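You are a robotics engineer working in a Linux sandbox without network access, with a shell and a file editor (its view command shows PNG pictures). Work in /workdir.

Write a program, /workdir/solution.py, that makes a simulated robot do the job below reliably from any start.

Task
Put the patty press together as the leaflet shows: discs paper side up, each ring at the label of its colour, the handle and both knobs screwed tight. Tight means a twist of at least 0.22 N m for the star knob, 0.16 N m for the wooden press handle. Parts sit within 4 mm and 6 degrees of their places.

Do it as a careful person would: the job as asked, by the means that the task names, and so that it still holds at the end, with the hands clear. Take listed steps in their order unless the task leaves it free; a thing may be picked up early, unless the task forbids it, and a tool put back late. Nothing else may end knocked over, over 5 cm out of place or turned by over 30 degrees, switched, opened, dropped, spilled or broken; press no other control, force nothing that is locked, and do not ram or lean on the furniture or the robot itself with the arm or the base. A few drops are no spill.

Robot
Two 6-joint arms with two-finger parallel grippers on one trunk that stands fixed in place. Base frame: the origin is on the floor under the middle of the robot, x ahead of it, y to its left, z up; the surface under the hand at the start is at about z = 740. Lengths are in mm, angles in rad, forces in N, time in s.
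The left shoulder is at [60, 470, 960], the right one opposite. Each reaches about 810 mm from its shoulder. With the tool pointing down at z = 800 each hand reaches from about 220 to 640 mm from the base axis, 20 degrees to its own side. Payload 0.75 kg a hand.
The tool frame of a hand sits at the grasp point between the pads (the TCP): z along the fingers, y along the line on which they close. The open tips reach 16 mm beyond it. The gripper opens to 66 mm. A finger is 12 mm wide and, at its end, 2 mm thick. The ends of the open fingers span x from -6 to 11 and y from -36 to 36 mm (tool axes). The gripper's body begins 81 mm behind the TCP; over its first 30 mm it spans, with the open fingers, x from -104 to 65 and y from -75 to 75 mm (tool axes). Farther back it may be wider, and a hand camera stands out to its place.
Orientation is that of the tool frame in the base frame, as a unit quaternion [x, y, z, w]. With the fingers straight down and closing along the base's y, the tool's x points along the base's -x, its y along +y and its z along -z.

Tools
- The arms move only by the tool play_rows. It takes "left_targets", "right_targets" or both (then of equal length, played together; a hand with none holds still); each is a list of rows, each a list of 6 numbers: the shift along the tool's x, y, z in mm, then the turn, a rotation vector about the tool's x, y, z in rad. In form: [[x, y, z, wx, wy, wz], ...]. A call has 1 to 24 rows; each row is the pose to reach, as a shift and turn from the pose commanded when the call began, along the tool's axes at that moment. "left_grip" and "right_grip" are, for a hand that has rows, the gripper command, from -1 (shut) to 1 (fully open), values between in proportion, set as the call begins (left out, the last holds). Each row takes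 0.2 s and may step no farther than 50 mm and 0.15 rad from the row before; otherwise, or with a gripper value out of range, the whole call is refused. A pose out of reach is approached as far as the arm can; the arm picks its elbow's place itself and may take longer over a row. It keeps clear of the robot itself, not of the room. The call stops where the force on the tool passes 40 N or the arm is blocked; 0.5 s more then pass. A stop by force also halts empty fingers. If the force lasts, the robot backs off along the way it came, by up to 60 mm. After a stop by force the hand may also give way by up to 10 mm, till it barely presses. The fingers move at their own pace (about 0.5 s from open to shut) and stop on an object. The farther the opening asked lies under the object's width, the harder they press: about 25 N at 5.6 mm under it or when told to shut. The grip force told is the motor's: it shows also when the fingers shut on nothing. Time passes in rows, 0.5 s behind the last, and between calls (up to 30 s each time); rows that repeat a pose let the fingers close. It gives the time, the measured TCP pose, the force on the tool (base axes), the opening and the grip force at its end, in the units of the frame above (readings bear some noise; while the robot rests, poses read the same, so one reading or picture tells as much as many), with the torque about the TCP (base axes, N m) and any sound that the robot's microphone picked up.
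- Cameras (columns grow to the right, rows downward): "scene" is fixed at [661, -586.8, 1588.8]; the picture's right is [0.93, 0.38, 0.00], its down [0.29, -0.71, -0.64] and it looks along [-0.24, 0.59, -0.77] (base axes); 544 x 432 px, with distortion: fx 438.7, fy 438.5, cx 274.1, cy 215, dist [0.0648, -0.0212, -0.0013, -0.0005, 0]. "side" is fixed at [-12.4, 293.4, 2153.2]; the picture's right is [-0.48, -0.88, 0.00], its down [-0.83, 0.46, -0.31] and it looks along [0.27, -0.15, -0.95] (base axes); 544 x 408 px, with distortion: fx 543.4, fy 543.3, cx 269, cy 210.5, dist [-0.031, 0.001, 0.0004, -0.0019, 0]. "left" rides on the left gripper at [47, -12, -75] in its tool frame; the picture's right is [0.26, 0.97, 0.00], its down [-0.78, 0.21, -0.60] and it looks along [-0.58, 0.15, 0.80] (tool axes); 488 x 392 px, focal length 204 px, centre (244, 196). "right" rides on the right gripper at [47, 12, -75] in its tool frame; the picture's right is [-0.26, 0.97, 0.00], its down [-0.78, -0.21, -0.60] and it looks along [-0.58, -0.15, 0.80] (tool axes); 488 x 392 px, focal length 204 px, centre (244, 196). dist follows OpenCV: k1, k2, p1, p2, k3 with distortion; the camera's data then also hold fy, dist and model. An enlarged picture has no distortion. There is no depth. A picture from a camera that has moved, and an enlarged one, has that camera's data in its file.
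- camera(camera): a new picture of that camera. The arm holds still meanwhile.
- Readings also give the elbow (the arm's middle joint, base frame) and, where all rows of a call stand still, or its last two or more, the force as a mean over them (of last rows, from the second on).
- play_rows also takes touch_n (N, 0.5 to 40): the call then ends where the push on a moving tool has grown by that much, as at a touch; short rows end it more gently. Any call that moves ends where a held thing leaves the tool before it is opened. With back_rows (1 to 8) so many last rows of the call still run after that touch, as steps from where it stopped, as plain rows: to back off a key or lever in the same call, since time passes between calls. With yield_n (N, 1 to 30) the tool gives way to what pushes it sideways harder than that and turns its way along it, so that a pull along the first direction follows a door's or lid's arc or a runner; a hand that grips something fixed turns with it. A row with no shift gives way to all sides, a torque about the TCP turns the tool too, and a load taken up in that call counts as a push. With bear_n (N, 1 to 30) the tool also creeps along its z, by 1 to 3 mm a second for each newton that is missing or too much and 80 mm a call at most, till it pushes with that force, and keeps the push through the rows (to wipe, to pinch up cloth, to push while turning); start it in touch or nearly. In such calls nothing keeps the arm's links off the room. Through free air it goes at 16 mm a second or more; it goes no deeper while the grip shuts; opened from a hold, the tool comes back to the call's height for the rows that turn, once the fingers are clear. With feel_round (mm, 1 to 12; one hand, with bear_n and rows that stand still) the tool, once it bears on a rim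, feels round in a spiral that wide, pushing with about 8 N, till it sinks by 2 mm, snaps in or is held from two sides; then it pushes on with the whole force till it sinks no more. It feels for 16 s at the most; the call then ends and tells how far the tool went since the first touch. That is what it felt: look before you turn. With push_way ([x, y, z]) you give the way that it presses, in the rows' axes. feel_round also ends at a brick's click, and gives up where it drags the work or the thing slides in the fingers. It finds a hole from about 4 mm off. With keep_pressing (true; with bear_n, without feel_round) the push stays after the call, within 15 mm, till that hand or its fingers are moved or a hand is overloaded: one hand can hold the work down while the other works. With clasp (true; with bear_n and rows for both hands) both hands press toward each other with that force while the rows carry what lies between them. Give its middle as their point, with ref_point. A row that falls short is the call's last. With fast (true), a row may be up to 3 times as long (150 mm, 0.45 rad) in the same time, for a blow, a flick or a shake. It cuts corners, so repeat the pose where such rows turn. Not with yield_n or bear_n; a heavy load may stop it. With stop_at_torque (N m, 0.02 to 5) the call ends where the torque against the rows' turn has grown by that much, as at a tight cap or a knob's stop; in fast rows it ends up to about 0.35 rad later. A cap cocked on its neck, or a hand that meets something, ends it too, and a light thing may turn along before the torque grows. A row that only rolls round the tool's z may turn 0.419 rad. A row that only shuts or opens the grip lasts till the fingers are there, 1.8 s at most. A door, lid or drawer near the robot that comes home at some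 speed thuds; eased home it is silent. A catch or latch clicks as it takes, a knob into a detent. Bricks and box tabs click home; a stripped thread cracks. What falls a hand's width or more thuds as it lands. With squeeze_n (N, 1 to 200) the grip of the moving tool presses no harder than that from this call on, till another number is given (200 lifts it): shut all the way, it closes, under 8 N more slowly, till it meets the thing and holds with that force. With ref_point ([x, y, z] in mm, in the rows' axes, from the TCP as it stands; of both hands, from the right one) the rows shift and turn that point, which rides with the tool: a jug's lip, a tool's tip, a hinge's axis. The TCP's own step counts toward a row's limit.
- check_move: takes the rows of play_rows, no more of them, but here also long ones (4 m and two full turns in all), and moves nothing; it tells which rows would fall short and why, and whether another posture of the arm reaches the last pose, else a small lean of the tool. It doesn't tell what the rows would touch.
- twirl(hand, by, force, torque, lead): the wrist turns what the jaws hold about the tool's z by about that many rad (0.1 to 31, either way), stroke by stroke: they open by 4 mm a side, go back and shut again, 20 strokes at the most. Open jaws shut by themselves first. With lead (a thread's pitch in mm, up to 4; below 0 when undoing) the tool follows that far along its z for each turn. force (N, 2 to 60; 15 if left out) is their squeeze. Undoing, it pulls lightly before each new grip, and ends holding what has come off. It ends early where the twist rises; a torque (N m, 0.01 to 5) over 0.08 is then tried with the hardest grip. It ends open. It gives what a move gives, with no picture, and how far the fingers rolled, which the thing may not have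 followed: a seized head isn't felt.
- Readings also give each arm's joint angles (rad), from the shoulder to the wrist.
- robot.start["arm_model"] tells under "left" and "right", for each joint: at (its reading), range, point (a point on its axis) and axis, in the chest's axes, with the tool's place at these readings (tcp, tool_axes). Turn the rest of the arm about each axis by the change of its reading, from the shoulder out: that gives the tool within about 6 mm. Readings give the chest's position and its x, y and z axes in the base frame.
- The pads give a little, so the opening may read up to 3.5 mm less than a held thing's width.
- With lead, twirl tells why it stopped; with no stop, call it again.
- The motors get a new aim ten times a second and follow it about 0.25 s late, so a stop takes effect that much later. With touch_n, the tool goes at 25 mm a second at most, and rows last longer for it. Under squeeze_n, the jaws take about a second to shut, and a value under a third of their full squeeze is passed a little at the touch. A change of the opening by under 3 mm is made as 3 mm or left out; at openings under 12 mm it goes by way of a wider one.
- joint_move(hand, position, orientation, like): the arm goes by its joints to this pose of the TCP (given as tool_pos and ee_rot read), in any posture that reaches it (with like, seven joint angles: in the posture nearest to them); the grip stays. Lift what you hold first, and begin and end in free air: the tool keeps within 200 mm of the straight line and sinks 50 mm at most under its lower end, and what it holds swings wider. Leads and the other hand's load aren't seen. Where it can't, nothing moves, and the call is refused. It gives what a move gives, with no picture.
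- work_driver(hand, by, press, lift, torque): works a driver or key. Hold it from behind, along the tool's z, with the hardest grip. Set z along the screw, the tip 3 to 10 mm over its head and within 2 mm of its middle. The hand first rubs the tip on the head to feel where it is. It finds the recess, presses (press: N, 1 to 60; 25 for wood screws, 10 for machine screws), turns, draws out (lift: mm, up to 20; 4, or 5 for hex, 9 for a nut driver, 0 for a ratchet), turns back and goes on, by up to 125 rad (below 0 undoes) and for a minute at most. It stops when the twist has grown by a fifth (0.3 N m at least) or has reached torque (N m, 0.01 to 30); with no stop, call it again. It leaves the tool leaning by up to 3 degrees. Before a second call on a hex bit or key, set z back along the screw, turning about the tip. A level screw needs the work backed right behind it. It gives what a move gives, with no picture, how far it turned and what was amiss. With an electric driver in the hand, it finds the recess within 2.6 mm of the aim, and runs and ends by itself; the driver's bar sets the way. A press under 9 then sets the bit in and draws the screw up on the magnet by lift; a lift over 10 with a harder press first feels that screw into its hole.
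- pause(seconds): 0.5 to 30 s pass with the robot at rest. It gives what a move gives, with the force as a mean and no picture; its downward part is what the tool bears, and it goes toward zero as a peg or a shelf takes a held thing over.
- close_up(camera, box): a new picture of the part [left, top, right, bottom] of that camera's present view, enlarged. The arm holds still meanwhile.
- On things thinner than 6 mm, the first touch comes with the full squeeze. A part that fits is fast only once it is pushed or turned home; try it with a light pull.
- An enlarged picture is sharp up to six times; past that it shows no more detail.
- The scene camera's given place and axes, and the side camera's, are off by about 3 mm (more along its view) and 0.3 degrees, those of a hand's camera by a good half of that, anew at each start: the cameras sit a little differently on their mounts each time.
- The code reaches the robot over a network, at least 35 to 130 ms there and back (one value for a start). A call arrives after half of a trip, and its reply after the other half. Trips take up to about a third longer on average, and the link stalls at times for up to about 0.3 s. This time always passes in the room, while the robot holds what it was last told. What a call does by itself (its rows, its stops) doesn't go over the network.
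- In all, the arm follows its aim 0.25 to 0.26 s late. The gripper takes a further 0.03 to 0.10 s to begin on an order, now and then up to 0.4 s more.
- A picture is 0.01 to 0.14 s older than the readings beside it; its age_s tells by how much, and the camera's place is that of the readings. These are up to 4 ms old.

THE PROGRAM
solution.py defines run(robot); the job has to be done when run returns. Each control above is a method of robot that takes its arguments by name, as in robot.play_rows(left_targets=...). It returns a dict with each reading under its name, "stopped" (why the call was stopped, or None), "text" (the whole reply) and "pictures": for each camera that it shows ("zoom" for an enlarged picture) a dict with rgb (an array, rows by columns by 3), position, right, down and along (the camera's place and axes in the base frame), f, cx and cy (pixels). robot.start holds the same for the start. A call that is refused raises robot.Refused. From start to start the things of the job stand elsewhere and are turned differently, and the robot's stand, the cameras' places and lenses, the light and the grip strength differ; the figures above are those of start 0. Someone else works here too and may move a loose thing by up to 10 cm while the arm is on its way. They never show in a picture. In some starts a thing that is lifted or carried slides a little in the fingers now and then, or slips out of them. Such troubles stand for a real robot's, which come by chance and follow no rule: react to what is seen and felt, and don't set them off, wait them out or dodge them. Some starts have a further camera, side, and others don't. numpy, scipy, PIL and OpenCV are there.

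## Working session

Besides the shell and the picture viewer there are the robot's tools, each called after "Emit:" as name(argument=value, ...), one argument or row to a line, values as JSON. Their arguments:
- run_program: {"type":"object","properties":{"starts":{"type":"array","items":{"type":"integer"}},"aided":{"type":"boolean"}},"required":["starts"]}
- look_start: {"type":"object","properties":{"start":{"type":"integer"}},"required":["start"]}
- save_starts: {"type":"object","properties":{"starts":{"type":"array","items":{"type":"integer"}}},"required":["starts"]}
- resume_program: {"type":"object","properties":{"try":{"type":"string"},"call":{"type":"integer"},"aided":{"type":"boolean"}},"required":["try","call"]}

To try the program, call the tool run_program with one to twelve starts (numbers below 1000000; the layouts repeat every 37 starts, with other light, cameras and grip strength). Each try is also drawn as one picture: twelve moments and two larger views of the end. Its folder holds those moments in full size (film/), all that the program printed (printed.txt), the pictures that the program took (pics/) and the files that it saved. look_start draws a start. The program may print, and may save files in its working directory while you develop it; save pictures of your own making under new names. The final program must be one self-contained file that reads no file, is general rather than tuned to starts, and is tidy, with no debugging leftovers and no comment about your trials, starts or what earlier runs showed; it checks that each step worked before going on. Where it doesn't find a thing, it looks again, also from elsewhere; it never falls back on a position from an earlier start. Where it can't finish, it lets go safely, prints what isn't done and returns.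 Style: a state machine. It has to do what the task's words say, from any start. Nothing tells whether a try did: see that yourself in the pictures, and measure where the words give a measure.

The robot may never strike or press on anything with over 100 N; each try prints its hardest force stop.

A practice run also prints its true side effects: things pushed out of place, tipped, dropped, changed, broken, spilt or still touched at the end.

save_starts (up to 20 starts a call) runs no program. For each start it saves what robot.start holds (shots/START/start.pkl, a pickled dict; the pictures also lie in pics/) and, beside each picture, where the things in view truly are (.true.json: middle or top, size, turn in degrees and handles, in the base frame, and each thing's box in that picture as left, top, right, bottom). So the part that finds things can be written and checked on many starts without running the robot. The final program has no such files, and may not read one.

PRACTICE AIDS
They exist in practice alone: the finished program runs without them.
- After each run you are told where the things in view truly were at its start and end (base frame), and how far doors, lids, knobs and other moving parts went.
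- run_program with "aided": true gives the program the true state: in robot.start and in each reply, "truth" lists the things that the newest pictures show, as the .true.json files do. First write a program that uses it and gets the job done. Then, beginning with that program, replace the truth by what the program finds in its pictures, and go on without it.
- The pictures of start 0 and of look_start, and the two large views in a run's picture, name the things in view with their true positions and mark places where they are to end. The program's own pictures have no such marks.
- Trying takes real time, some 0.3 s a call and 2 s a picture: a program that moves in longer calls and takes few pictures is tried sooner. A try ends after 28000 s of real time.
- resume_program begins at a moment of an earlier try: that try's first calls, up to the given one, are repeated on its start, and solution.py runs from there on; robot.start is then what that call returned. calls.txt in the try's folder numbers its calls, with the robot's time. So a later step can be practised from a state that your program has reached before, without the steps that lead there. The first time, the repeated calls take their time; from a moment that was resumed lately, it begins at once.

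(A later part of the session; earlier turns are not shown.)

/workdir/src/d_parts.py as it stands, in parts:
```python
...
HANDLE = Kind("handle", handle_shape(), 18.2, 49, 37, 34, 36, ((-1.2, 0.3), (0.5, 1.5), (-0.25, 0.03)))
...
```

```bash
cd /workdir && cat src/j_job.py
```

```text
# ---------------------------------------------------------------------------
# The job
# ---------------------------------------------------------------------------

class State(Enum):
    SURVEY = auto()     # look over the table with both hands' cameras
    CHOOSE = auto()     # take the leaflet's next step and plan a move for it
    SEARCH = auto()     # look for a missing part from other places
    APPROACH = auto()   # go over the part and see that it is still there
    GRASP = auto()
    CARRY = auto()
    INSERT = auto()
    SET_DOWN = auto()   # put the part on the table, for the other hand or another grip
    SCREW = auto()
    VERIFY = auto()     # see that the part sits in its place
    RECOVER = auto()    # get clear after trouble
    INSPECT = auto()    # see how the press stands after trouble
    FINISH = auto()     # let go, draw back and tell what isn't done
    END = auto()


PARK = (310, 480, 1020, 0, 0)
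LOOKOUTS = ((360, 170, 960, -15, 18), (400, 120, 960, -42, -5), (420, 270, 970, -20, -18), (380, 400, 970, 0, -22))
MORE_LOOKOUTS = ((380, 90, 960, -55, 40), (330, 260, 1000, -25, 25), (380, 300, 1020, -10, 5))
NUDGES = ((0, 0), (0, 0), (1.3, 0), (-1.3, 0), (0, 1.3), (0, -1.3))     # aims for the tries to put a part in
PITCH, STOP_TWIST = 1.5, 0.35
MOST = {"troubles": 8, "moves": 14, "searches": 2}                      # in one step


def station(hand, x, y, z, yaw, lean):
    """A pose that is given for the left hand, mirrored for the right one."""
    sign = 1 if hand.side == "left" else -1
    return pose((x, sign * y, z), pointing(sign * yaw * DEG, lean * DEG))


class Job:
    def __init__(self, robot):
        self.robot, self.calibration = robot, Calibration()
        self.hands = [Hand(robot, side, self.calibration) for side in ("right", "left")]
        self.world = World(self.calibration)
        self.hand = self.hands[0]                       # the one at work; the other is parked
        self.slot = self.thing = self.move = None       # the step, its part and the plan for it
        self.held = None                                # the part's pose in tool axes while it is held
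        self.doubt = False                              # whether the press may not be as it is thought to be
        self.spent = Counter()                          # in this step, of what MOST limits

    def run(self):
        state = State.SURVEY
        while state is not State.END:
            try:
                state = getattr(self, state.name.lower())()
            except (Trouble, self.robot.Refused) as trouble:
                print(f"{state.name.lower()} ({self.slot.name if self.slot else 'start'}): {trouble}")
                self.spent["troubles"] += 1
                if state is State.FINISH:
                    return
                hopeless = self.slot is None or self.spent["troubles"] > MOST["troubles"] + 2
                state = State.FINISH if hopeless else State.RECOVER

    # -- Moving ------------------------------------------------------------

    def outline(self):
        """Points of the working hand and what it holds, in tool axes."""
        load = [] if self.held is None else [apply(self.held, self.thing.kind.skin)]
        return np.vstack([GRIPPER_BODY, finger_skin(self.hand.width), *load])

    def travel(self, target):
        self.hand.follow(route(self.hand, target, self.world.room(), self.outline()))

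    def work_with(self, hand):
        if hand is not self.hand:
            self.travel(station(self.hand, *PARK))
            self.hand = hand

    def holds(self):
        return self.held is not None and self.thing.kind.fills(self.hand.width)

    def take_hold(self, kind):
        self.hand.grip(0)
        self.hand.relax()
        if not kind.fills(self.hand.width):
            raise Trouble(f"the fingers haven't got the {kind.name}")

    def let_go(self):
        """Opens the fingers and goes up to where the camera looks down on the part."""
        hand = self.hand
        hand.grip(np.clip(hand.width + 13, 30, OPEN))
        self.held = None
        hand.glide(*hover_over(hand.T, self.world.room(), self.outline()))

    def lift_out(self, height):
        """Raises the held part to a height over its place's entry, if it is lower."""
        gap = self.world.place_of(self.slot, self.slot.entry + height)[2, 3] - (self.hand.T @ self.held)[2, 3]
        if gap > 1:
            self.hand.rise(gap)

    def goal(self, height):
        """The pose that the held part is to have at a height over where it first meets its place."""
        if self.move.spot is not None:
            return shifted(self.move.spot, height * UP)
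        return self.world.place_of(self.slot, self.slot.entry + height)

    def tool_for(self, goal):
        """The planned pose of the tool, corrected so that the held part comes to lie at goal."""
        R = self.move.put.tool[:3, :3]
        R = rot(swing(R @ self.held[:3, 2], goal[:3, 2])) @ R
        if self.thing.kind is BAR:
            R = rot(wrap(2 * (heading(goal[:, 0]) - heading(R @ self.held[:3, 0]))) / 2 * UP) @ R
        return pose(goal[:3, 3] - R @ self.held[:3, 3], R)

    # -- Looking -----------------------------------------------------------

    def load(self):
        """What the hand holds, as something that hides other things."""
        return [] if self.held is None else [(self.thing.kind.shape, self.hand.T @ self.held, 2.0)]

    def look_round(self, fallen=False):
        """Takes a wide picture and notes what it shows of the base and the loose parts."""
        hand, picture = self.hand, self.hand.look()
        self.world.track_base(hand, [picture], self.load())
        if self.held is not None:
            picture.cover(apply(hand.T @ self.held, self.thing.kind.skin))
        self.world.scan(hand, picture, fallen)

    def see_base(self, pictures=None):
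        """Measures where the base is, from a wide picture and any enlarged ones; False if it is hidden."""
        hand, world = self.hand, self.world
        pictures = pictures or [hand.look()]
        sight = world.track_base(hand, pictures, self.load())
        if sight is not Sight.MISSED:
            return sight is Sight.SEEN
        self.calibration.loosen_base(5, 0.03)
        if world.track_base(hand, pictures[:1], self.load()) is Sight.SEEN or world.find_base(hand, pictures[0]):
            return True
        self.doubt = True
        raise Trouble("the base isn't where it was")

    def locate(self, kind, T, own, slot=None):
        """A part's pose from an enlarged picture; own is the covariance of where it was thought to be."""
        hand = self.hand
        prior = self.calibration.expect(hand, T, own, slot is not None)
        fit = search([hand.look_closely(kind, T)], kind.shape, prior, self.world.occluders(slot), 8, kind.yaws)
        if fit.support < kind.sure or fit.count < 25:
            raise Trouble(f"the {kind.name} isn't seen where it should be")
        return self.calibration.learn(hand, prior, fit, slot is not None)

    def see_held(self, target=()):
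        """Measures how the part sits in the fingers; returns the picture, which also shows the target's points."""
        hand, kind = self.hand, self.thing.kind
        if not self.holds():
            raise Trouble(f"the {kind.name} isn't in the fingers")
        picture = hand.look_at(np.vstack([apply(self.held, kind.skin), *(apply(inv(hand.T), p) for p in target)]), 18)
        others = [(shape, inv(hand.T) @ T, margin) for shape, T, margin in self.world.occluders()]
        fit = search([picture], kind.shape, Fit(self.held, scatter(1.2, 1.2, 0.03, 0.03)), others, 5, kind.yaws)
        if fit.support < kind.sure + 0.2:
            slid = find_slid(picture, kind, self.held, others)
            fit = slid if slid.support > max(fit.support + 0.1, kind.sure) and slid.count > fit.count else fit
        if fit.support > 0.45:
            self.held = fit.T
        elif self.move.spot is None:
            raise Trouble(f"the {kind.name} isn't made out in the fingers")
        return hand.placed(picture)

    def line_up(self, height):
        """Brings the held part to a height over its place and measures both from there."""
        hand, kind = self.hand, self.thing.kind
        for _ in range(3):
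            self.check_hold()
            hand.come_down_to(self.tool_for(self.goal(height)))
            close = self.see_held([apply(self.goal(-8), kind.skin[kind.skin[:, 2] < 1])])
            pictures = [hand.look(), close]
            self.see_base(pictures)
            if kind is HANDLE:
                self.world.track_stud(hand, pictures, self.load())
            miss = hand.miss(self.tool_for(self.goal(height)), self.held[:3, 3])
            if norm(miss[:2]) < 4 and norm(miss[3:]) < 0.05:
                return

    def check_hold(self):
        """Sees to it that a part that has slid in the fingers can still be put in."""
        slot, tool = self.slot, self.tool_for(self.world.place_of(self.slot))
        if (apart(tool, self.move.put.tool) > (8, 0.12)).any() and np.isinf(
                cost_of(self.hand, slot.kind, tool, self.world.room(), slot.entry - slot.seat + 12)):
            raise Trouble(f"the {slot.kind.name} has slid too far in the fingers")

    # -- States ------------------------------------------------------------

    def survey(self):
        world = self.world
        for hand in self.hands:
            hand.relax()
            hand.sweep_to(station(hand, *PARK), width=OPEN)
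        for lookouts in (LOOKOUTS, MORE_LOOKOUTS):
            for hand in self.hands:
                for lookout in lookouts:
                    hand.sweep_to(station(hand, *lookout))
                    hand.measured = hand.measured or hand.find_mount()
                    picture = hand.look()
                    if world.has_base:
                        world.track_base(hand, [picture])
                    else:
                        world.find_base(hand, picture)
                    world.ground.take_in(picture)
                    world.leaflet.take_in(picture)
                    world.scan(hand, picture)
                hand.sweep_to(station(hand, *PARK))
            if world.has_base and world.leaflet.T is not None:
                return State.CHOOSE
        raise Trouble("the base or the leaflet isn't found")

    def choose(self):
        world = self.world
        slot = self.slot if self.doubt else next((slot for slot in world.slots if not slot.done), None)
        if slot is None:
            return State.FINISH
        if slot is not self.slot:
            self.slot, self.spent = slot, Counter()
            for hand in self.hands:
                hand.failures.clear()
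        if self.spent["troubles"] > MOST["troubles"] or self.spent["moves"] > MOST["moves"]:
            return State.FINISH
        if self.doubt:
            return State.INSPECT
        self.spent["moves"] += 1
        if slot.filled:
            return State.SCREW
        things = [thing for thing in world.things if thing.kind is slot.kind]
        things = [thing for thing in things if thing.home is not None] or things
        plans = [(plan_move(world, self.hands, thing, slot), thing) for thing in things]
        move, thing = min(plans, key=lambda plan: plan[0].cost, default=(Move(), None))
        if np.isinf(move.cost) or (slot.kind in world.missing() and not self.spent["searches"]):
            return State.SEARCH if self.spent["searches"] < MOST["searches"] else State.FINISH
        self.move, self.thing = move, thing
        return State.APPROACH

    def search(self):
        world, kind = self.world, self.slot.kind
        self.spent["searches"] += 1
        known = sum(thing.kind is kind for thing in world.things)
        low, high = world.ground.outline.min(0), world.ground.outline.max(0)
        points = [np.array([x, y, TABLE]) for x in np.linspace(low[0] + 50, high[0] - 130, 3)
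                  for y in np.linspace(low[1] + 60, high[1] - 60, 6)]
        while points:
            point = points.pop(np.argmin([norm(point - self.hand.T[:3, 3]) for point in points]))
            hand = min(self.hands, key=lambda h: norm(point - h.link.shoulder))
            views = viewpoints(hand, point, world.room())
            if views:
                self.work_with(hand)
                self.travel(views[min(len(views), self.spent["searches"]) - 1])
                self.look_round(fallen=True)
            if sum(thing.kind is kind for thing in world.things) > known:
                self.spent["searches"] = 0
                break
        return State.CHOOSE

    def approach(self):
        pick, thing = self.move.pick, self.thing
        self.work_with(pick.hand)
        self.hand.grip(opening(thing.kind))
        planned = thing.middle
        self.travel(hover_over(pick.tool, self.world.room(), self.outline())[1])
        self.look_round(fallen=not thing.stands)
        if thing not in self.world.things or norm(thing.middle - planned) > 10:
            return State.CHOOSE
        pick.tool = regrasp(thing.kind, thing.T, pick)
        if np.isinf(cost_of(self.hand, thing.kind, pick.tool, self.world.room(thing), 30)):
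            return State.CHOOSE
        return State.GRASP

    def grasp(self):
        hand, thing, kind, pick = self.hand, self.thing, self.thing.kind, self.move.pick
        pad, loose = pad_of(kind), 0.004 if thing.stands and thing.home is None else 0.03
        gap = apply(thing.T, kind.skin)[:, 2].max() + 7 - apply(pick.tool, fingers(kind))[:, 2].min()
        for _ in range(3):
            hand.come_down_to(shifted(pick.tool, gap * UP))
            thing.T = self.locate(kind, resting(thing), scatter(4, 100 * loose, loose, 0.2))
            pick.tool = regrasp(kind, resting(thing), pick)
            miss = hand.miss(pick.tool, pad)
            if norm(miss[:2]) < 4 and norm(miss[3:]) < 0.06:
                break
        if hand.lower(pick.tool, pad, 4.0) > 3:
            raise Trouble("the fingers don't get down beside the " + kind.name)
        self.take_hold(kind)
        self.world.things.remove(thing)
        self.held = inv(hand.T) @ thing.T
        self.held[1, 3] -= apply(self.held, kind.grip * UP)[1]
        hand.rise(32)
        if thing.home is not None:
            self.lift_out(18)
        self.see_held()
        return State.CARRY

    def carry(self):
        if self.move.spot is not None:
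            self.travel(self.tool_for(self.goal(70)))
            self.see_held()
            self.look_round()
            return State.SET_DOWN
        hand, room, across = self.hand, self.world.room(), self.calibration.base[:3, 1]
        over = self.tool_for(self.goal(70 if self.slot.entry < 50 else 40))
        beside = [shifted(over, way * np.sign(across[0]) * across + 10 * UP) for way in (-65, 65)]
        beside = [T for T in beside if hand.link.slack(hand.angles_for(T)) > 0.03
                  and room.clearance(apply(T, self.outline())) >= 8]
        for T in beside + [over] if self.thing.kind is HANDLE else [over] + beside:
            self.travel(T)
            self.see_held()
            if self.see_base():
                if T is not over:
                    self.travel(self.tool_for(self.goal(70 if self.slot.entry < 50 else 40)))
                return State.INSERT
        raise Trouble("the base is hidden from the camera")

    def insert(self):
        hand, slot, kind = self.hand, self.slot, self.thing.kind
        depth = 4 if slot.twist else slot.entry - slot.seat
        for nudge in NUDGES:
            self.line_up(10)
            foot, mouth = self.held[:3, 3], self.goal(-min(depth, 5)) @ pose((*nudge, 0))
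            above = hand.lower(self.tool_for(mouth), foot, 2.0, yaw_arm=POST_X * (kind is BAR))
            if above < DOWN and depth > 5:
                above = hand.lower(self.tool_for(self.goal(-depth)), foot, min(10.0, depth / 4), 6.0, guided=True)
            self.calibration.loosen_base(0.5, 0.003)
            hand.relax()
            if above < DOWN:
                break
            self.lift_out(18)
            self.see_held()
        else:
            raise Trouble(f"the {kind.name} doesn't go in")
        if not self.holds():
            raise Trouble(f"the {kind.name} isn't in the fingers")
        slot.height = slot.entry - 5 if slot.twist else slot.seat
        if slot.twist:
            hand.circle(hand.T, foot, -40 * DEG, 1.5)
        self.let_go()
        return State.SCREW if slot.twist else State.VERIFY

    def set_down(self):
        hand, kind = self.hand, self.thing.kind
        hand.come_down_to(self.tool_for(self.goal(14)))
        self.see_held()
        hand.lower(self.tool_for(self.goal(-1)), self.held[:3, 3], 2.5)
        hand.relax()
        self.thing = Thing(kind, resting(Thing(kind, hand.T @ self.held)))
        self.world.things.append(self.thing)
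        self.let_go()
        return State.CHOOSE

    def screw(self):
        """Turns the part down stroke by stroke, till it is at its seat and takes more twist than is asked."""
        slot, kind, world = self.slot, self.slot.kind, self.world
        room, pad = world.room(), pad_of(kind)
        plans = [plan_strokes(hand, kind, world.place_of(slot), room) for hand in self.hands]
        strokes = min(plans, key=lambda plan: plan.cost + (plan.hand is not self.hand))
        if np.isinf(strokes.cost):
            raise Trouble(f"no hand can turn the {kind.name}")
        self.work_with(hand := strokes.hand)
        hand.grip(opening(kind))
        T = world.place_of(slot, slot.height)
        self.travel(hover_over(upright(T[:3, 3], strokes.first) @ grasp(kind, strokes.lean), room, self.outline(), 45)[1])
        heights, running, firm, at = [], [], 0, None
        while firm < 2:
            self.see_base()
            T = self.locate(kind, T, scatter(0.6, 1.5 if heights else 4, 0.01, 0.3), slot)
            heights.append(T[2, 3] - self.calibration.base[2, 3])
            slot.height = float(np.clip(heights[-1], slot.seat, slot.entry))
            seated = heights[-1] < slot.seat + 2
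            if descent(heights, 6 if seated else 10) < 0.5:
                if seated:
                    break       # the fingers slip at their full grip, which takes more twist than is asked
                hand.failures[strokes.lean] += 1
                raise Trouble(f"the {kind.name} doesn't go down on its thread")
            back = (strokes.first - heading(T[:, 0]) + 8 * DEG) % (60 * DEG) - 8 * DEG if kind is KNOB else 0.0
            start, span = strokes.first - back, strokes.span - back
            tool = upright(world.place_of(slot, slot.height)[:3, 3], start) @ grasp(kind, strokes.lean)
            if at is None:
                hand.come_down_to(shifted(tool, 6 * UP))
            else:
                turn = (start - at + 0.5) % (2 * math.pi) - 0.5
                hand.circle(turned(tool, -turn * UP, apply(tool, pad)), pad, turn, -4, 0.125)
            hand.lower(tool, pad, 2.5)
            press = 4.0 if descent(heights, 3) < 0.4 and not seated else 1.5
            turn, twist = self.stroke(span, press, 0.05 if heights[-1] < slot.seat + 1.5 else 0.11)
            if seated:
                firm = firm + 1 if twist - np.median(running or [STOP_TWIST]) > slot.twist else 0
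            elif np.isfinite(twist):
                running.append(twist)
            hand.grip(opening(kind))
            at, T = start - turn, T @ upright((0, 0, -PITCH * turn / (2 * math.pi)), -turn)
        slot.tight = True
        self.let_go()
        return State.VERIFY

    def stroke(self, span, press, step):
        """Takes the part and turns it clockwise; returns the angle and the last twist, infinite at a firm stop."""
        hand, kind = self.hand, self.slot.kind
        self.take_hold(kind)
        begin = hand.T
        try:
            twist = hand.circle(begin, pad_of(kind), -span, press + PITCH * span / (2 * math.pi), step,
                                stop_at_torque=STOP_TWIST)
        except Stopped as stop:
            if "torque" not in str(stop):
                raise
            twist = math.inf
        self.calibration.loosen_base(0.5, 0.003)
        return (heading(begin[:, 1]) - heading(hand.T[:, 1]) + 0.3) % (2 * math.pi) - 0.3, twist

    def verify(self):
        slot, world = self.slot, self.world
        self.see_base()
        T = self.locate(slot.kind, world.place_of(slot), scatter(1.5, 2, 0.03, 0.02 if slot.kind is BAR else 0.3), slot)
        if world.height_in(slot, T) is None:
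            raise Trouble(f"the {slot.kind.name} doesn't sit in its place")
        return State.CHOOSE

    def recover(self):
        """Takes a held part back to where it was picked up; else gets clear and looks round."""
        hand, world, thing = self.hand, self.world, self.thing
        hand.relax()
        if self.move is not None and not self.slot.filled:
            hand.failures[self.move.pick.lean] += 1
        if self.holds() and not self.slot.filled:
            if self.move.spot is None:
                self.lift_out(18)
            self.move = plan_return(world, thing, self.move.pick)
            return State.CARRY
        self.doubt = self.doubt or self.held is not None or self.slot.filled
        self.let_go()
        if thing in world.things:
            world.things.remove(thing)
            self.doubt = self.doubt or thing.home is not None
        self.look_round(fallen=True)
        return State.CHOOSE

    def inspect(self):
        """Looks down on the step's place, for the base and for a part that lies in that place or askew on it."""
        slot, world, room = self.slot, self.world, self.world.room()
        place = world.place_of(slot)[:3, 3]
        views = [(hand, tool) for hand in sorted(self.hands, key=lambda hand: hand is not self.hand)
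                 for tool in viewpoints(hand, place, room)[:4]]
        for hand, tool in views[self.spent["inspections"] % 2::2][:3]:
            self.work_with(hand)
            self.travel(tool)
            self.spent["inspections"] += 1
            T = world.find_on_press(hand, slot) if self.see_base() else None
            if T is not None:
                slot.height = world.height_in(slot, T)
                if not slot.filled:
                    slot.tight = False
                    world.things.append(Thing(slot.kind, T, home=self.thing.table_pose))
                break
            self.look_round(fallen=True)
            if not slot.filled and slot.kind not in world.missing():
                break
        self.doubt = False
        return State.CHOOSE

    def finish(self):
        hand, undone = self.hand, [slot.name for slot in self.world.slots if not slot.done]
        print("Not done: " + ", ".join(undone) if undone else "The press is put together.")
        if self.slot is None:
            return State.END
        if self.holds():
            hand.lower(shifted(hand.T, (TABLE - hand.T[2, 3]) * UP), self.held[:3, 3], 5.0, guided=True)
            hand.relax()
        if hand.squeeze > 2 or self.held is not None:
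            self.let_go()
        self.travel(station(hand, *PARK))
        return State.END


def descent(heights, strokes):
    """How far a part has gone down in so many last strokes; infinite if there were fewer."""
    return heights[-1 - strokes] - heights[-1] if len(heights) > strokes else math.inf


def run(robot):
    Job(robot).run()
```

```bash
cd /workdir && ls exp | tr '\n' ' '; cat brief; grep -n "^\[7[6-9][0-9]\]\|^\[8[0-9][0-9]\]" runs/028_start3/notes.txt | head; cat > tmp/stop_bar.py <<'E'
STOP=lambda job,name: name=='approach' and job.slot.kind is HANDLE
E
./mk resume 028_start3 789 tmp/stop_bar.py
```

```text
bench.py calib.py e10.py e11.py e12.py e13.py e14.py e3.py e4.py e5.py e6.py e7.py e8.py e9.py ik2.py iksim.py lg.py lib0.py lib1.py lib2.py lib3.py mv.py off.py plot.py show.py spy.py t1.py t10.py t11.py t12.py t13.py t14.py t15.py t16.py t17.py t18.py t19.py t2.py t20.py t21.py t22.py t23.py t24.py t25.py t26.py t27.py t28.py t29.py t3.py t30.py t31.py t32.py t33.py t34.py t35.py t36.py t37.py t38.py t39.py t4.py t40.py t41.py t42.py t43.py t44.py t45.py t46.py t47.py t48.py t49.py t5.py t50.py t51.py t52.py t53.py t54.py t55.py t56.py t57.py t58.py t59.py t6.py t60.py t61.py t7.py t8.py t9.py v0.py #!/bin/bash
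# brief RUN... : troubles and last lines
cd /workdir; for r in "$@"; do for d in runs/${r}*; do echo "== $d"; grep -n -B${B:-3} "TROUBLE\|Traceback\|STOP\|SOUND" $d/notes.txt | cut -c1-170 | tail -${N:-24}; tail -1 $d/notes.txt; done; done
375:[787] verify sleeve on th t=835 cpu=78 real=974
380:[789] choose sleeve on th t=835 cpu=78 real=976
382:[789] approach bar t=835 cpu=78 real=976
384:[797] grasp bar t=852 cpu=80 real=989
391:[819] carry bar t=872 cpu=80 real=1005
401:[827] recover bar t=878 cpu=81 real=1014
402:[828] carry bar t=879 cpu=81 real=1015
405:[830] recover bar t=882 cpu=81 real=1020
406:[831] carry bar t=882 cpu=81 real=1022
410:[835] set_down bar t=886 cpu=83 real=1031
```

Emit:
resume_program(
  try="028_start3",
  call=789,
  aided=true,
)

```text
start 3: the program ran to its end; ended at 912 s after 85 calls; force stops 0; side effects: none; picture: runs/029_start3/film.png
truly, at the start (base frame, mm): patty press base middle [550.0, 35.0, 797.0], turned -98.0 degrees; lifter disc middle [449.0, 282.0, 744.0], turned -86.0 degrees; red mould ring middle [620.0, 463.0, 753.0], turned 90.0 degrees; press follower middle [785.0, 324.0, 758.0], turned -176.0 degrees; lifter disc middle [427.0, 373.0, 744.0], turned -95.0 degrees; yellow mould ring middle [569.0, 267.0, 753.0], turned -68.0 degrees; press follower middle [633.0, 378.0, 758.0], turned 45.0 degrees; lifter disc middle [426.0, 458.0, 744.0], turned 66.0 degrees; green mould ring middle [541.0, 365.0, 753.0], turned -115.0 degrees; press follower middle [720.0, 415.0, 758.0], turned -35.0 degrees; press bar middle [440.0, 50.0, 752.0], turned -90.0 degrees; stop sleeve middle [560.0, -276.0, 763.0], turned 68.0 degrees; press spring middle [387.0, -112.0, 755.0], turned -100.0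 degrees; stop sleeve middle [614.0, -249.0, 763.0], turned -176.0 degrees; press spring middle [669.0, -255.0, 755.0], turned -149.0 degrees; star knob middle [436.0, -156.0, 752.0], turned -99.0 degrees
truly, at the end (base frame, mm): patty press base middle [550.0, 35.0, 797.0], turned -98.0 degrees; lifter disc middle [558.0, 34.0, 758.0], turned -40.0 degrees; red mould ring middle [569.0, 112.0, 767.0], turned 134.0 degrees; press follower middle [547.0, -42.0, 781.0], turned 168.0 degrees; lifter disc middle [546.0, -43.0, 758.0], turned 116.0 degrees; yellow mould ring middle [558.0, 34.0, 767.0], turned -68.0 degrees; press follower middle [569.0, 113.0, 781.0], turned 134.0 degrees; lifter disc middle [569.0, 111.0, 758.0], turned -129.0 degrees; green mould ring middle [547.0, -43.0, 767.0], turned -85.0 degrees; press follower middle [558.0, 34.0, 781.0], turned -20.0 degrees; press bar middle [558.0, 35.0, 812.0], turned -98.0 degrees; stop sleeve middle [578.0, 169.0, 777.0], turned 116.0 degrees; press spring middle [387.0, -112.0, 755.0], turned -100.0 degrees; stop sleeve middle [538.0, -101.0, 777.0], turned -132.0 degrees; press spring middle [669.0, -255.0, 755.0], turned -149.0 degrees; star knob middle [436.0, -156.0, 752.0], turned -99.0 degrees
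calls 874 cpu 5 done 12
```

```bash
cd /workdir && cut -c1-200 runs/029_start3/notes.txt
```

```text
[789] choose sleeve on th t=0 cpu=1 real=760
   plan left 36 1.2 0.9 [437.1  48.8 752. ] None
[789] approach bar t=0 cpu=1 real=760
   fit0 track_base base sup 0.91 n 256 [-1.3  0.8 -0.6  0.   0.1  0.1]
[797] grasp bar t=852 cpu=2 real=772
      come_down_to 6 calls [-1.5 -1.2 -0.9  0.5  0.3 -0.4]
   fit1 locate bar sup 0.96 n 254 [-0.8  0.7 -0.1  0.1 -0.2  0.1]
      at [437.6  49.4 740. ] [   0.9 -119.9  -14. ] err [-2.5 -0.6 -0. ] tilt 0
      lower 7 calls [-0.1 -1.   1.3 -1.   0.   0.3] [  -0.2 -119.9    4.8] 2.1 1.6 0.5 0.9 0.8 1.0 
   fit2 see_held bar sup 0.99 n 207 [-0.3 -0.   0.5 -0.2 -0.6  0.2]
      held [13.4 -0.3 27.7] w 6.9 err [-2.5 -1.3 -0.3] tilt 1
[817] carry bar t=869 cpu=3 real=784
   fit3 see_held bar sup 0.96 n 209 [-0.4 -0.8  0.6 -0.1  0.1  0. ]
      held [13.1 -1.1 28.3] w 6.9 err [-2.8 -1.2 -0.4] tilt 0
   fit4 track_base base sup 0.98 n 63 [-0.6  0.3 -0.1  0.1  0.1 -0.1]
      base err [-1.6 -0.5  0. ] tilt 0 | held err [-2.3 -1.2 -0.4] tilt 0
[821] insert bar t=874 cpu=3 real=788
      come_down_to 4 calls [ 2.  -0.6  5.  -0.4 -0.6  0.2]
   fit5 see_held bar sup 0.94 n 202 [-0.1 -0.4  0.1 -0.1  0.1 -0. ]
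      held [12.9 -1.5 28.4] w 6.9 err [-1.8 -2.4 -0.1] tilt 1
   fit6 track_base base sup 0.99 n 123 [ 0.  -0.1  0.4 -0.1 -0.   0. ]
      base err [-1.6 -0.5  0. ] tilt 0 | held err [-1.9 -2.3  0.5] tilt 1
      lower 8 calls [-1.8 -0.3 -4.1  0.1  0.5 -0. ] [-0.5  1.8 99.1] 0.3 0.8 1.5 1.6 1.8 1.9 
   fit7 see_held bar sup 0.90 n 199 [ 0.  -0.2  0.1 -0.2  0.4 -0.3]
      held [13.  -1.7 28.5] w 6.9 err [-2.4 -2.8 -0.2] tilt 1
      come_down_to 4 calls [-0.9  0.4 -6.4  0.5  0.3 -0.2]
   fit8 see_held bar sup 0.95 n 207 [-0.2 -0.5  0.2 -0.1 -0.1  0. ]
      held [12.8 -2.2 28.7] w 6.9 err [-1.6 -2.7 -0.7] tilt 1
   fit9 track_base base sup 0.99 n 132 [-0.3  0.3 -0.6  0.1  0.   0. ]
      base err [-1.7 -0.4  0. ] tilt 0 | held err [-1.5 -2.8 -0. ] tilt 1
      lower 12 calls [0.9 1.6 0.1 0.2 0.1 0. ] [ 1.7 -0.7 94.9] 0.7 1.4 0.2 0.7 1.0 0.7 0.5 0.3 0.3 0.3 1.6 1.9 
      lower 5 calls [ 0.4  1.3  0.2 -0.1  0.4  0.1] [ 1.3 -0.2 45.8]  
[872] verify bar t=912 cpu=4 real=857
   fit10 track_base base sup 0.99 n 61 [-0.2 -0.1 -0.1  0.  -0.  -0. ]
      base err [-1.8 -0.4  0. ] tilt 0 
   fit11 locate bar sup 0.99 n 343 [ 0.3  0.5  0.1 -0.1 -0.4  0.2]
      at [556.4  34.  800.1] [-0.5  0.2 46.1] err [-1.7 -1.   0.1] tilt 0
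[874] choose bar t=912 cpu=4 real=858
   plan right 95 1.5 0.1 [ 569.7 -199.9  756.3] [371.9 -59.  752.7]
[874] approach handle t=912 cpu=5 real=860
```

```bash
cd /workdir && ./py exp/lg.py 029_start3 2 5 8 9
```

```text
(no output)
```

View /workdir/tmp/m.png

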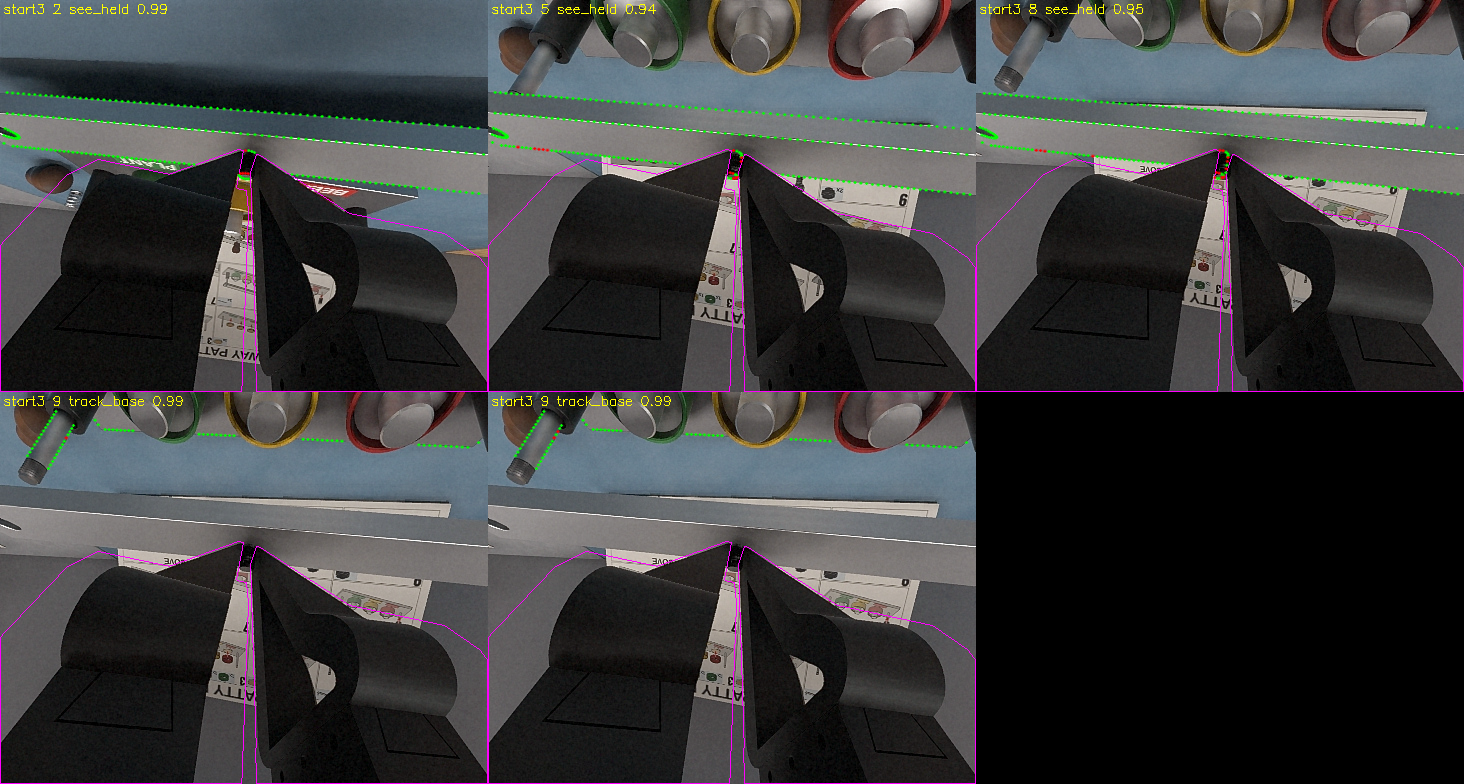

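```bash
cd /workdir && grep -n "screw knob" runs/028_start4/notes.txt | head; awk '/screw knob/{f=1} f' runs/028_start4/notes.txt | grep -v "track_base\|base err\|come_down" | cut -c1-150 | head -120
```

```text
940:[1937] screw knob on the  t=2086 cpu=160 real=2792
1094:[2187] screw knob on the  t=2502 cpu=167 real=4001
1118:[2207] screw knob on the  t=2525 cpu=169 real=4020
1142:[2228] screw knob on the  t=2549 cpu=170 real=4039
1166:[2248] screw knob on the  t=2569 cpu=172 real=4057
1190:[2268] screw knob on the  t=2588 cpu=173 real=4074
1214:[2288] screw knob on the  t=2608 cpu=175 real=4090
1243:[2328] screw knob on the  t=2650 cpu=177 real=4190
1292:[2425] screw knob on the  t=2748 cpu=181 real=4365
1575:[2902] screw knob on the  t=3344 cpu=192 real=6230
[1937] screw knob on the  t=2086 cpu=160 real=2792
   strokes right 0.0 first 0 span 0 cost inf
   strokes left 23 first 29 span 135 cost 3.2
   fit303 locate knob sup 0.73 n 135 [ 0.6  0.5  1.4 -0.   0.1 31. ]
      at [513.2 126.5 850.1] [-137.1    0.1   96.1] err [207.3 348.5 110.1] tilt 0
      lower 3 calls [ 0.  -0.6 -0.  -0.1  0.2  0.4] [-137.6    0.   112.1] 0.9 0.4 0.6 
      circle 2 calls -110 [-137.7    0.   110.3] Mz 0.13 w 32.0
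   fit305 locate knob sup 0.71 n 122 [-0.3 -0.2  0.9  0.3 -0.1 -0.3]
      at [512.9 126.2 850.4] [-136.5    0.1   96.4] err [206.9 348.2 110.4] tilt 0
      circle 2 calls 119 [-137.5   -0.4  115.6] Mz -0.10 w 51.0
      lower 3 calls [ 0.3 -0.6  2.3 -0.3 -0.2  0.2] [-137.6   -0.2  110.1] 0.3 0.6 
      circle 2 calls -119 [-138.1    0.7  108.8] Mz 0.13 w 32.0
   fit307 locate knob sup 0.67 n 115 [ 0.1  0.2  0.1  0.   0.  -0.4]
      at [512.9 126.5 850. ] [-136.4    0.1   96. ] err [206.9 348.4 110. ] tilt 0
      circle 2 calls 119 [-137.4   -0.8  114.3] Mz -0.12 w 51.0
      lower 2 calls [ 0.3  0.1 -0.6 -0.  -0.1  0.2] [-136.9   -0.3  112.6] 0.3 
      circle 2 calls -119 [-137.4    0.4  111.1] Mz 0.13 w 32.0
   fit309 locate knob sup 0.69 n 118 [ 0.1  0.1  0.  -0.1 -0.1 -0.2]
      at [513.  126.6 849.5] [-136.4    0.    95.5] err [207.  348.6 109.5] tilt 0
      circle 2 calls 119 [-137.1   -0.6  114.3] Mz -0.09 w 51.0
      lower 3 calls [-0.   0.5  0.2  0.4 -0.1 -0.1] [-136.5   -0.   111.3] 0.4 0.5 
      circle 2 calls -120 [-137.     0.2  109.6] Mz 0.12 w 32.0
   fit311 locate knob sup 0.71 n 122 [ 0.1  0.2  0.   0.1 -0.  -0.2]
      at [513.1 126.8 849. ] [-136.4    0.1   95. ] err [207.1 348.8 109. ] tilt 0
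      circle 2 calls 119 [-137.3   -0.8  114.2] Mz -0.14 w 51.0
      lower 2 calls [ 0.5  0.3  0.3 -0.2  0.   0.5] [-136.8   -0.5  110.7] 0.6 
      circle 2 calls -119 [-137.     0.   109.3] Mz 0.15 w 32.0
   fit313 locate knob sup 0.69 n 119 [-0.  -0.   0.   0.   0.  -0.2]
      at [513.1 126.8 848.6] [-136.4   -0.    94.6] err [207.1 348.7 108.6] tilt 0
      circle 2 calls 119 [-138.1   -1.1  113.3] Mz -0.08 w 51.0
      lower 3 calls [0.1 1.1 0.4 0.3 0.2 0.5] [-136.    -0.1  110.2] 1.1 1.1 
      circle 2 calls -119 [-136.4   -0.2  109.1] Mz 0.15 w 32.0
   fit315 locate knob sup 0.71 n 122 [ 0.1 -0.1  0.1 -0.1  0.1 -0. ]
      at [513.2 126.7 848.1] [-136.4   -0.    94.1] err [207.2 348.7 108.1] tilt 0
      circle 2 calls 119 [-137.5    0.1  113. ] Mz -0.15 w 51.0
      lower 3 calls [-0.8 -0.   0.4  0.   0.   0.3] [-137.     0.8  109.8] 0.8 0.8 
      circle 2 calls -119 [-135.9   -0.5  108.3] Mz 0.13 w 32.0
   fit317 locate knob sup 0.72 n 123 [ 0.   0.1 -0.   0.  -0.1 -0.3]
      at [513.2 126.8 847.6] [-136.4   -0.    93.6] err [207.2 348.8 107.6] tilt 0
      circle 2 calls 119 [-138.1   -0.5  113.1] Mz -0.08 w 51.0
      lower 3 calls [ 0.4  0.1  1.1 -0.  -0.   0.1] [-136.9   -0.4  108.5] 1.1 0.4 
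      circle 2 calls -119 [-136.8   -0.4  107.4] Mz 0.14 w 32.0
   fit319 locate knob sup 0.70 n 120 [-0.1  0.  -0.1  0.  -0.  -0.2]
      at [513.1 126.8 847. ] [-136.3    0.    93. ] err [207.1 348.8 107. ] tilt 0
      circle 2 calls 119 [-137.5   -2.   112.4] Mz -0.07 w 51.0
      lower 3 calls [0.1 0.2 0.8 0.2 0.1 0.3] [-136.8   -0.1  108.2] 0.6 0.2 
      circle 2 calls -119 [-136.3   -0.4  106.5] Mz 0.18 w 32.0
   fit321 locate knob sup 0.69 n 119 [-0.1  0.1 -0.  -0.   0.  -0.2]
      at [513.  126.9 846.5] [-136.2    0.    92.5] err [207.  348.9 106.5] tilt 0
      circle 2 calls 119 [-138.3   -0.1  111.6] Mz -0.10 w 51.0
      lower 3 calls [ 0.2  0.   1.8  0.2 -0.4  0.3] [-137.    -0.2  106.7] 0.6 0.2 
      circle 2 calls -119 [-137.    -0.   105.5] Mz 0.09 w 32.0
   fit323 locate knob sup 0.72 n 123 [-0.1  0.1  0.2 -0.  -0.1 -0.3]
      at [512.9 127.1 846.1] [-136.3   -0.    92.1] err [206.9 349.  106.1] tilt 0
      circle 2 calls 119 [-137.2   -1.7  111.1] Mz -0.08 w 51.0
      lower 3 calls [ 0.1 -0.3  0.6  0.1 -0.1  0.3] [-137.3   -0.1  107.5] 0.4 0.3 
      circle 2 calls -119 [-136.1   -0.3  106.5] Mz 0.20 w 32.0
   fit325 locate knob sup 0.70 n 120 [ 0.   0.1  0.1  0.   0.  -0.5]
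      at [513.  127.1 845.7] [-136.3   -0.1   91.7] err [207.  349.1 105.7] tilt 0
      circle 2 calls 119 [-136.9   -0.9  110.7] Mz -0.12 w 51.0
      lower 2 calls [ 0.1  0.4 -0.5 -0.  -0.2  0.1] [-136.6   -0.2  108.1] 0.4 
      circle 2 calls -119 [-136.7   -0.5  105.2] Mz 0.17 w 32.0
   fit327 locate knob sup 0.73 n 126 [-0.1  0.1 -0.1 -0.1  0.  -0.3]
      at [512.9 127.2 845.1] [-136.3   -0.1   91.1] err [206.9 349.2 105.1] tilt 0
      circle 2 calls 119 [-137.3   -1.   110.4] Mz -0.11 w 51.0
      lower 3 calls [ 0.4 -0.   1.  -0.3 -0.1  0.1] [-137.1   -0.4  106.1] 0.5 0.4 
      circle 2 calls -119 [-136.6   -0.3  104.9] Mz 0.13 w 32.0
   fit329 locate knob sup 0.72 n 123 [-0.   0.   0.1  0.  -0.1 -0.1]
      at [512.9 127.2 844.7] [-136.3   -0.    90.7] err [206.8 349.2 104.7] tilt 0
      circle 2 calls 119 [-137.7   -1.   109.5] Mz -0.07 w 51.0
      lower 2 calls [ 1.1  0.5  0.7 -0.1 -0.3  0.2] [-136.6   -1.1  106. ] 1.2 
      circle 2 calls -119 [-137.4   -0.   104.7] Mz 0.13 w 32.0
   fit331 locate knob sup 0.72 n 123 [-0.1  0.  -0.   0.   0.  -0.3]
      at [512.7 127.3 844.1] [-136.3   -0.1   90.1] err [206.7 349.3 104.1] tilt 0
      circle 2 calls 119 [-137.3   -0.8  108.2] Mz -0.06 w 51.0
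      lower 2 calls [ 0.5 -0.1 -0.  -0.2 -0.3  0.2] [-137.2   -0.5  106.2] 0.5 
      circle 2 calls -119 [-136.4   -0.5  104.3] Mz 0.08 w 32.0
   fit333 locate knob sup 0.69 n 118 [-0.1  0.1 -0.1  0.   0.1 -0.3]
      at [512.6 127.4 843.5] [-136.2   -0.    89.5] err [206.6 349.4 103.5] tilt 0
      circle 2 calls 119 [-137.4   -1.3  109. ] Mz -0.04 w 51.0
      lower 2 calls [-0.   0.3  0.2  0.4  0.2 -0. ] [-136.7    0.   105.3] 0.3 
      circle 3 calls -119 [-136.2   -0.3  103.2] Mz 0.15 w 32.0
   fit335 locate knob sup 0.71 n 122 [ 0.   0.1  0.3 -0.  -0.1  0. ]
      at [512.6 127.5 843.2] [-136.4   -0.1   89.2] err [206.6 349.4 103.2] tilt 0
      circle 2 calls 120 [-137.3    0.3  108.7] Mz -0.07 w 51.0
      lower 3 calls [ 0.3 -0.3  0.3 -0.1  0.3 -0.1] [-137.3   -0.3  105. ] 0.9 0.4 
      circle 3 calls -119 [-137.2   -0.4  102.6] Mz 0.15 w 32.0
   fit337 locate knob sup 0.70 n 119 [-0.1  0.   0.   0.  -0.  -0.3]
      at [512.5 127.5 842.7] [-136.4   -0.2   88.7] err [206.5 349.5 102.7] tilt 0
      circle 2 calls 119 [-137.7   -1.1  107.8] Mz 0.08 w 51.0
      lower 2 calls [ 0.7  1.  -0.6  0.2 -0.1  0.1] [-136.    -0.8  105.3] 1.2 
   STOP 2158 stopped in row 16 (left hand): the torque grew by the amount asked; the commanded pose is now the measured one
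   fit339 locate knob sup 0.67 n 115 [ 0.1 -0.  -0.2  0.   0.1  0.5]
      at [512.6 127.5 842.1] [-136.3   -0.2   88.1] err [206.6 349.5 102.1] tilt 0
      circle 2 calls 120 [-139.    -0.9  105.8] Mz -0.14 w 51.2
      lower 4 calls [-0.  -0.8  2.  -0.   0.1  0.2] [-137.8    0.1  102. ] 1.7 0.8 
   STOP 2172 stopped in row 24 (left hand): the held thing left the tool; the commanded pose is now the measured one
   TROUBLE stopped in row 24 (left hand): the held thing left the tool; the commanded pose is now the measured one
[2173] recover knob on the  t=2489 cpu=166 real=3989
[2183] choose knob on the  t=2496 cpu=166 real=3996
[2183] inspect knob on the  t=2496 cpu=166 real=3996
   fit342 find_on_press knob sup 0.76 n 142 [-2.7 -0.5  0.6 -0.6 -1.7 37.3]
   fit343 find_on_press knob sup 0.30 n 51 [-1.1 -2.2  3.   0.1 -0.6 34.7]
   fit344 find_on_press knob sup 0.39 n 71 [ 1.9  0.8  0.3 -1.4 -0.2  1.6]
   fit345 find_on_press knob sup 0.37 n 68 [ 0.6  0.4 -2.7  2.   1.4  9.5]
   fit346 find_on_press knob sup 0.40 n 74 [-2.5 -1.4  0.5  5.2  2.1 44.1]
   fit347 find_on_press knob sup 0.39 n 69 [-3.4 -1.1 -1.7  0.   4.9 11.1]
   fit348 find_on_press knob sup 0.41 n 77 [-0.3 -1.2  0.  -2.8  0.2 -1.8]
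   fit349 find_on_press knob sup 0.41 n 76 [-1.  -0.7 -3.9  6.4 -7.5 42.9]
   fit350 find_on_press knob sup 0.39 n 69 [ 1.6 -0.6 -4.4  2.5 -2.5  1.3]
   fit351 find_on_press knob sup 0.35 n 64 [ 1.2 -0.6 -0.9 -1.7 -3.   1. ]
[2187] choose knob on the  t=2502 cpu=167 real=4001
[2187] screw knob on the  t=2502 cpu=167 real=4001
   strokes right 0.0 first 0 span 0 cost inf
   strokes left 8 first 29 span 135 cost 3.3
   fit353 locate knob sup 0.25 n 45 [-6.   0.2 -3.6  0.1  1.  48.1]
   TROUBLE the knob isn't seen where it should be
[2192] recover knob on the  t=2509 cpu=168 real=4007
[2202] choose knob on the  t=2518 cpu=168 real=4013
[2202] inspect knob on the  t=2518 cpu=168 real=4013
```

```bash
cd /workdir && sed -n '1190,1330p' runs/028_start4/notes.txt | grep -v "find_on_press\|come_down" | cut -c1-150 | head -100;  ./py exp/lg.py 028_start4 339 342 353 352
```

```text
[2268] screw knob on the  t=2588 cpu=173 real=4074
   strokes right 0.0 first 0 span 0 cost inf
   strokes left 16 first 29 span 135 cost 3.0
   fit408 track_base base sup 0.73 n 11 [-0.4  1.  -0.5  0.1  0.1  0. ]
      base err [ 8.9 -2.9  0. ] tilt 0 
   fit409 locate knob sup 0.31 n 57 [-5.2  1.9 -2.8  0.1  0.8 37.2]
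   TROUBLE the knob isn't seen where it should be
[2273] recover knob on the  t=2596 cpu=174 real=4079
   fit410 track_base base sup 0.65 n 20 [ 1.7  1.3  0.2  0.2 -0.2  0. ]
[2284] choose knob on the  t=2605 cpu=174 real=4087
[2284] inspect knob on the  t=2605 cpu=174 real=4087
   fit411 track_base base sup 0.98 n 58 [-5.8  0.8 -1.2  0.1  0.8  0.2]
      base err [ 8.7 -2.9  0. ] tilt 0 
[2288] choose knob on the  t=2608 cpu=175 real=4090
[2288] screw knob on the  t=2608 cpu=175 real=4090
   strokes right 0.0 first 0 span 0 cost inf
   strokes left 16 first 45 span 165 cost 3.3
   fit422 track_base base sup 0.94 n 16 [-4.2  0.4 -1.4  0.1  0.7  0.2]
      base err [ 8.7 -2.9  0. ] tilt 0 
   fit423 locate knob sup 0.72 n 133 [-5.5  0.8  0.4 -0.2 -0.5 38.3]
      at [506.5 130.5 843.2] [-137.3   -0.9   89.2] err [200.3 352.5 103.2] tilt 0
      lower 5 calls [-0.1 -0.5  0.9 -0.2 -0.3  0.2] [-137.4    0.1  104.4] 0.3 0.4 0.5 
   STOP 2313 stopped in row 1 (left hand): the held thing left the tool; the commanded pose is now the measured one
   TROUBLE stopped in row 1 (left hand): the held thing left the tool; the commanded pose is now the measured one
[2314] recover knob on the  t=2639 cpu=175 real=4179
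   fit424 track_base base sup 0.55 n 136 [-4.5  1.9 -3.2  0.3  0.6 -0. ]
[2324] choose knob on the  t=2647 cpu=176 real=4187
[2324] inspect knob on the  t=2647 cpu=176 real=4187
   fit425 track_base base sup 0.51 n 144 [-4.5  2.9 -2.1  0.3  0.7  0.1]
   fit426 track_base base sup 0.90 n 299 [-11.1   7.1   0.5  -0.1   0.3   3.7]
      base err [ 4.5 -1.9  0. ] tilt 0 
[2328] choose knob on the  t=2650 cpu=177 real=4190
[2328] screw knob on the  t=2650 cpu=177 real=4190
   strokes right 0.0 first 0 span 0 cost inf
   strokes left 0 first 90 span 239 cost 2.4
   fit437 track_base base sup 1.00 n 98 [-0.5  1.3 -0.9  0.2  0.1  0.1]
      base err [ 4.2 -1.7  0. ] tilt 0 
   fit438 locate knob sup 0.85 n 157 [-0.8  0.8 -0.2 -0.  -0.4 36. ]
      at [488.  137.3 841.8] [-137.3   -0.    87.8] err [181.9 359.2 101.8] tilt 0
      lower 2 calls [ 0.1 -0.8  0.3 -0.1  0.1 -0.2] [-137.8    0.   103.7] 0.5 0.8 
   STOP 2345 stopped in row 3 (left hand): the torque grew by the amount asked; the commanded pose is now the measured one
   fit439 track_base base sup 1.00 n 83 [ 0.1 -0.2  0.  -0.  -0.  -0.1]
      base err [ 4.3 -1.3  0. ] tilt 0 
   fit440 locate knob sup 0.83 n 152 [-0.2  0.   0.4  0.   0.1  1.2]
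      at [487.7 137.3 842.2] [-137.4   -0.1   88.2] err [181.6 359.2 102.2] tilt 0
      circle 2 calls 1 [-137.6   -0.6  107.9] Mz 0.00 w 51.2
      lower 2 calls [ 1.5 -1.   0.3 -0.4 -0.4 -0. ] [-138.2   -1.3  104. ] 1.8 
   STOP 2356 stopped in row 3 (left hand): the torque grew by the amount asked; the commanded pose is now the measured one
[2365] verify knob on the  t=2688 cpu=178 real=4267
   fit441 track_base base sup 1.00 n 90 [ 0.6  0.2 -0.1  0.  -0.1  0.1]
      base err [ 4.2 -1.4  0. ] tilt 0 
   fit442 locate knob sup 0.84 n 156 [-0.1  0.6 -0.6  0.2 -0.3 35.8]
      at [487.6 137.4 841.5] [-137.5   -0.    87.5] err [181.6 359.4 101.5] tilt 0
[2367] choose knob on the  t=2688 cpu=178 real=4268
   plan right 16 0.7 0.3 [ 306.9 -221.4  752. ] None
[2367] approach knob on the  t=2688 cpu=178 real=4268
   fit443 track_base base sup 0.00 n 0 [0. 0. 0. 0. 0. 0.]
[2373] grasp knob on the  t=2702 cpu=178 real=4278
   fit444 locate knob sup 0.74 n 136 [-0.1  0.4  0.1  0.  -0.1  0.1]
      at [ 306.8 -221.8  740. ] [ 183.9 -241.8  -14. ] err [ 0.8  0.2 -0. ] tilt 0
      lower 7 calls [-0.9 -1.1  0.6 -0.4  0.1 -0.2] [ 183.  -240.8    1.4] 0.5 0.7 0.3 0.7 0.5 1.2 1.4 
   fit445 see_held knob sup 0.68 n 86 [-0.  -0.  -0.7 -0.5  0.3 -0.3]
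   slid? sup 0.68 n 86 [-0.  -0.1 -0.7 -0.5  0.3 -0.3]
      held [ 5.8 -0.1 21.6] w 32.0 err [ 1.7 -0.2  0.5] tilt 1
[2392] carry knob on the  t=2716 cpu=179 real=4292
   fit446 see_held knob sup 0.66 n 83 [ 0.1  0.  -0.  -0.1  0.1 -0. ]
   slid? sup 0.66 n 83 [ 0.   0.   0.  -0.1  0.1 -0. ]
      held [ 5.9 -0.1 21.6] w 32.0 err [ 2.7 -0.5  0.5] tilt 0
   fit447 track_base base sup 1.00 n 275 [-1.7  0.2  0.1  0.   0.3  0. ]
      base err [ 4.2 -1.2  0. ] tilt 0 | held err [ 3.7 -0.6  0.6] tilt 0
[2397] insert knob on the  t=2724 cpu=180 real=4304
   fit448 see_held knob sup 0.68 n 86 [-0.  -0.   0.   0.1 -0.   0.1]
   slid? sup 0.67 n 85 [-0.  -0.   0.   0.1 -0.   0.1]
      held [ 5.8 -0.1 21.6] w 32.0 err [ 2.9 -1.3  0.6] tilt 1
   fit449 track_base base sup 1.00 n 268 [ 0.2 -0.1  0.4  0.1  0.  -0. ]
      base err [ 4.3 -1.4  0. ] tilt 0 | held err [ 2.9 -1.2  0.4] tilt 1
      lower 10 calls [ 0.1 -0.5 -0.6 -0.2  0.2 -0.2] [136.5  -0.   96.6] 1.0 0.8 0.6 0.4 0.2 0.4 0.6 0.6 0.5 0.5 
      circle 2 calls -40 [136.8  -0.8  97.3] Mz 0.10 w 32.0
[2425] screw knob on the  t=2748 cpu=181 real=4365
   strokes right 23 first 90 span 105 cost 3.8
   strokes left 0.0 first 0 span 0 cost inf
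   fit450 track_base base sup 1.00 n 201 [-1.8 -0.   0.1 -0.   0.2  0.2]
      base err [ 4.1 -1.4  0. ] tilt 0 
   fit451 locate knob sup 0.73 n 135 [-0.1  0.7  1.2 -0.  -0.1 39.8]
      at [ 536.5 -132.1  850.2] [136.5   0.1  96.2] err [ 3.5 -0.1 -0.8] tilt 0
      lower 3 calls [-0.5  0.5  0.3 -0.   0.3 -0. ] [137.6   0.4 111.9] 0.6 0.2 0.7 
      circle 2 calls -95 [136.7  -1.6 111.2] Mz 0.15 w 32.0
   fit452 track_base base sup 0.94 n 17 [-0.8 -0.2 -0.6 -0.   0.1 -0.1]
      base err [ 4.1 -1.3  0. ] tilt 0 
   fit453 locate knob sup 0.63 n 108 [-1.2 -0.8  0.9 -0.1  0.1  0.3]
      at [ 535.8 -132.4  850.5] [136.5  -0.1  96.5] err [ 2.8 -0.4  0.5] tilt 0
      circle 2 calls 60 [138.2  -1.4 116.7] Mz -0.01 w 51.0
      lower 4 calls [-0.5  0.8  1.1 -0.3  0.4  0.5] [137.8   0.4 111.4] 0.7 1.4 0.9 
      circle 2 calls -60 [136.7  -0.5 111. ] Mz 0.14 w 32.0
   fit454 track_base base sup 0.94 n 16 [ 0.1  0.4  0.1  0.  -0.   0.1]
      base err [ 3.8 -1.5  0. ] tilt 0 
   fit455 locate knob sup 0.64 n 109 [-0.7 -0.5  0.2  0.   0.2 -0.2]
      at [ 535.6 -132.6  850.5] [136.6  -0.2  96.5] err [ 2.6 -0.7  0.5] tilt 0
      circle 2 calls 59 [135.9  -1.2 116. ] Mz -0.01 w 51.0
      lower 3 calls [ 0.2 -0.8  0.1 -0.1 -0.1 -0.3] [136.2  -0.1 112.4] 1.2 0.8 
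```

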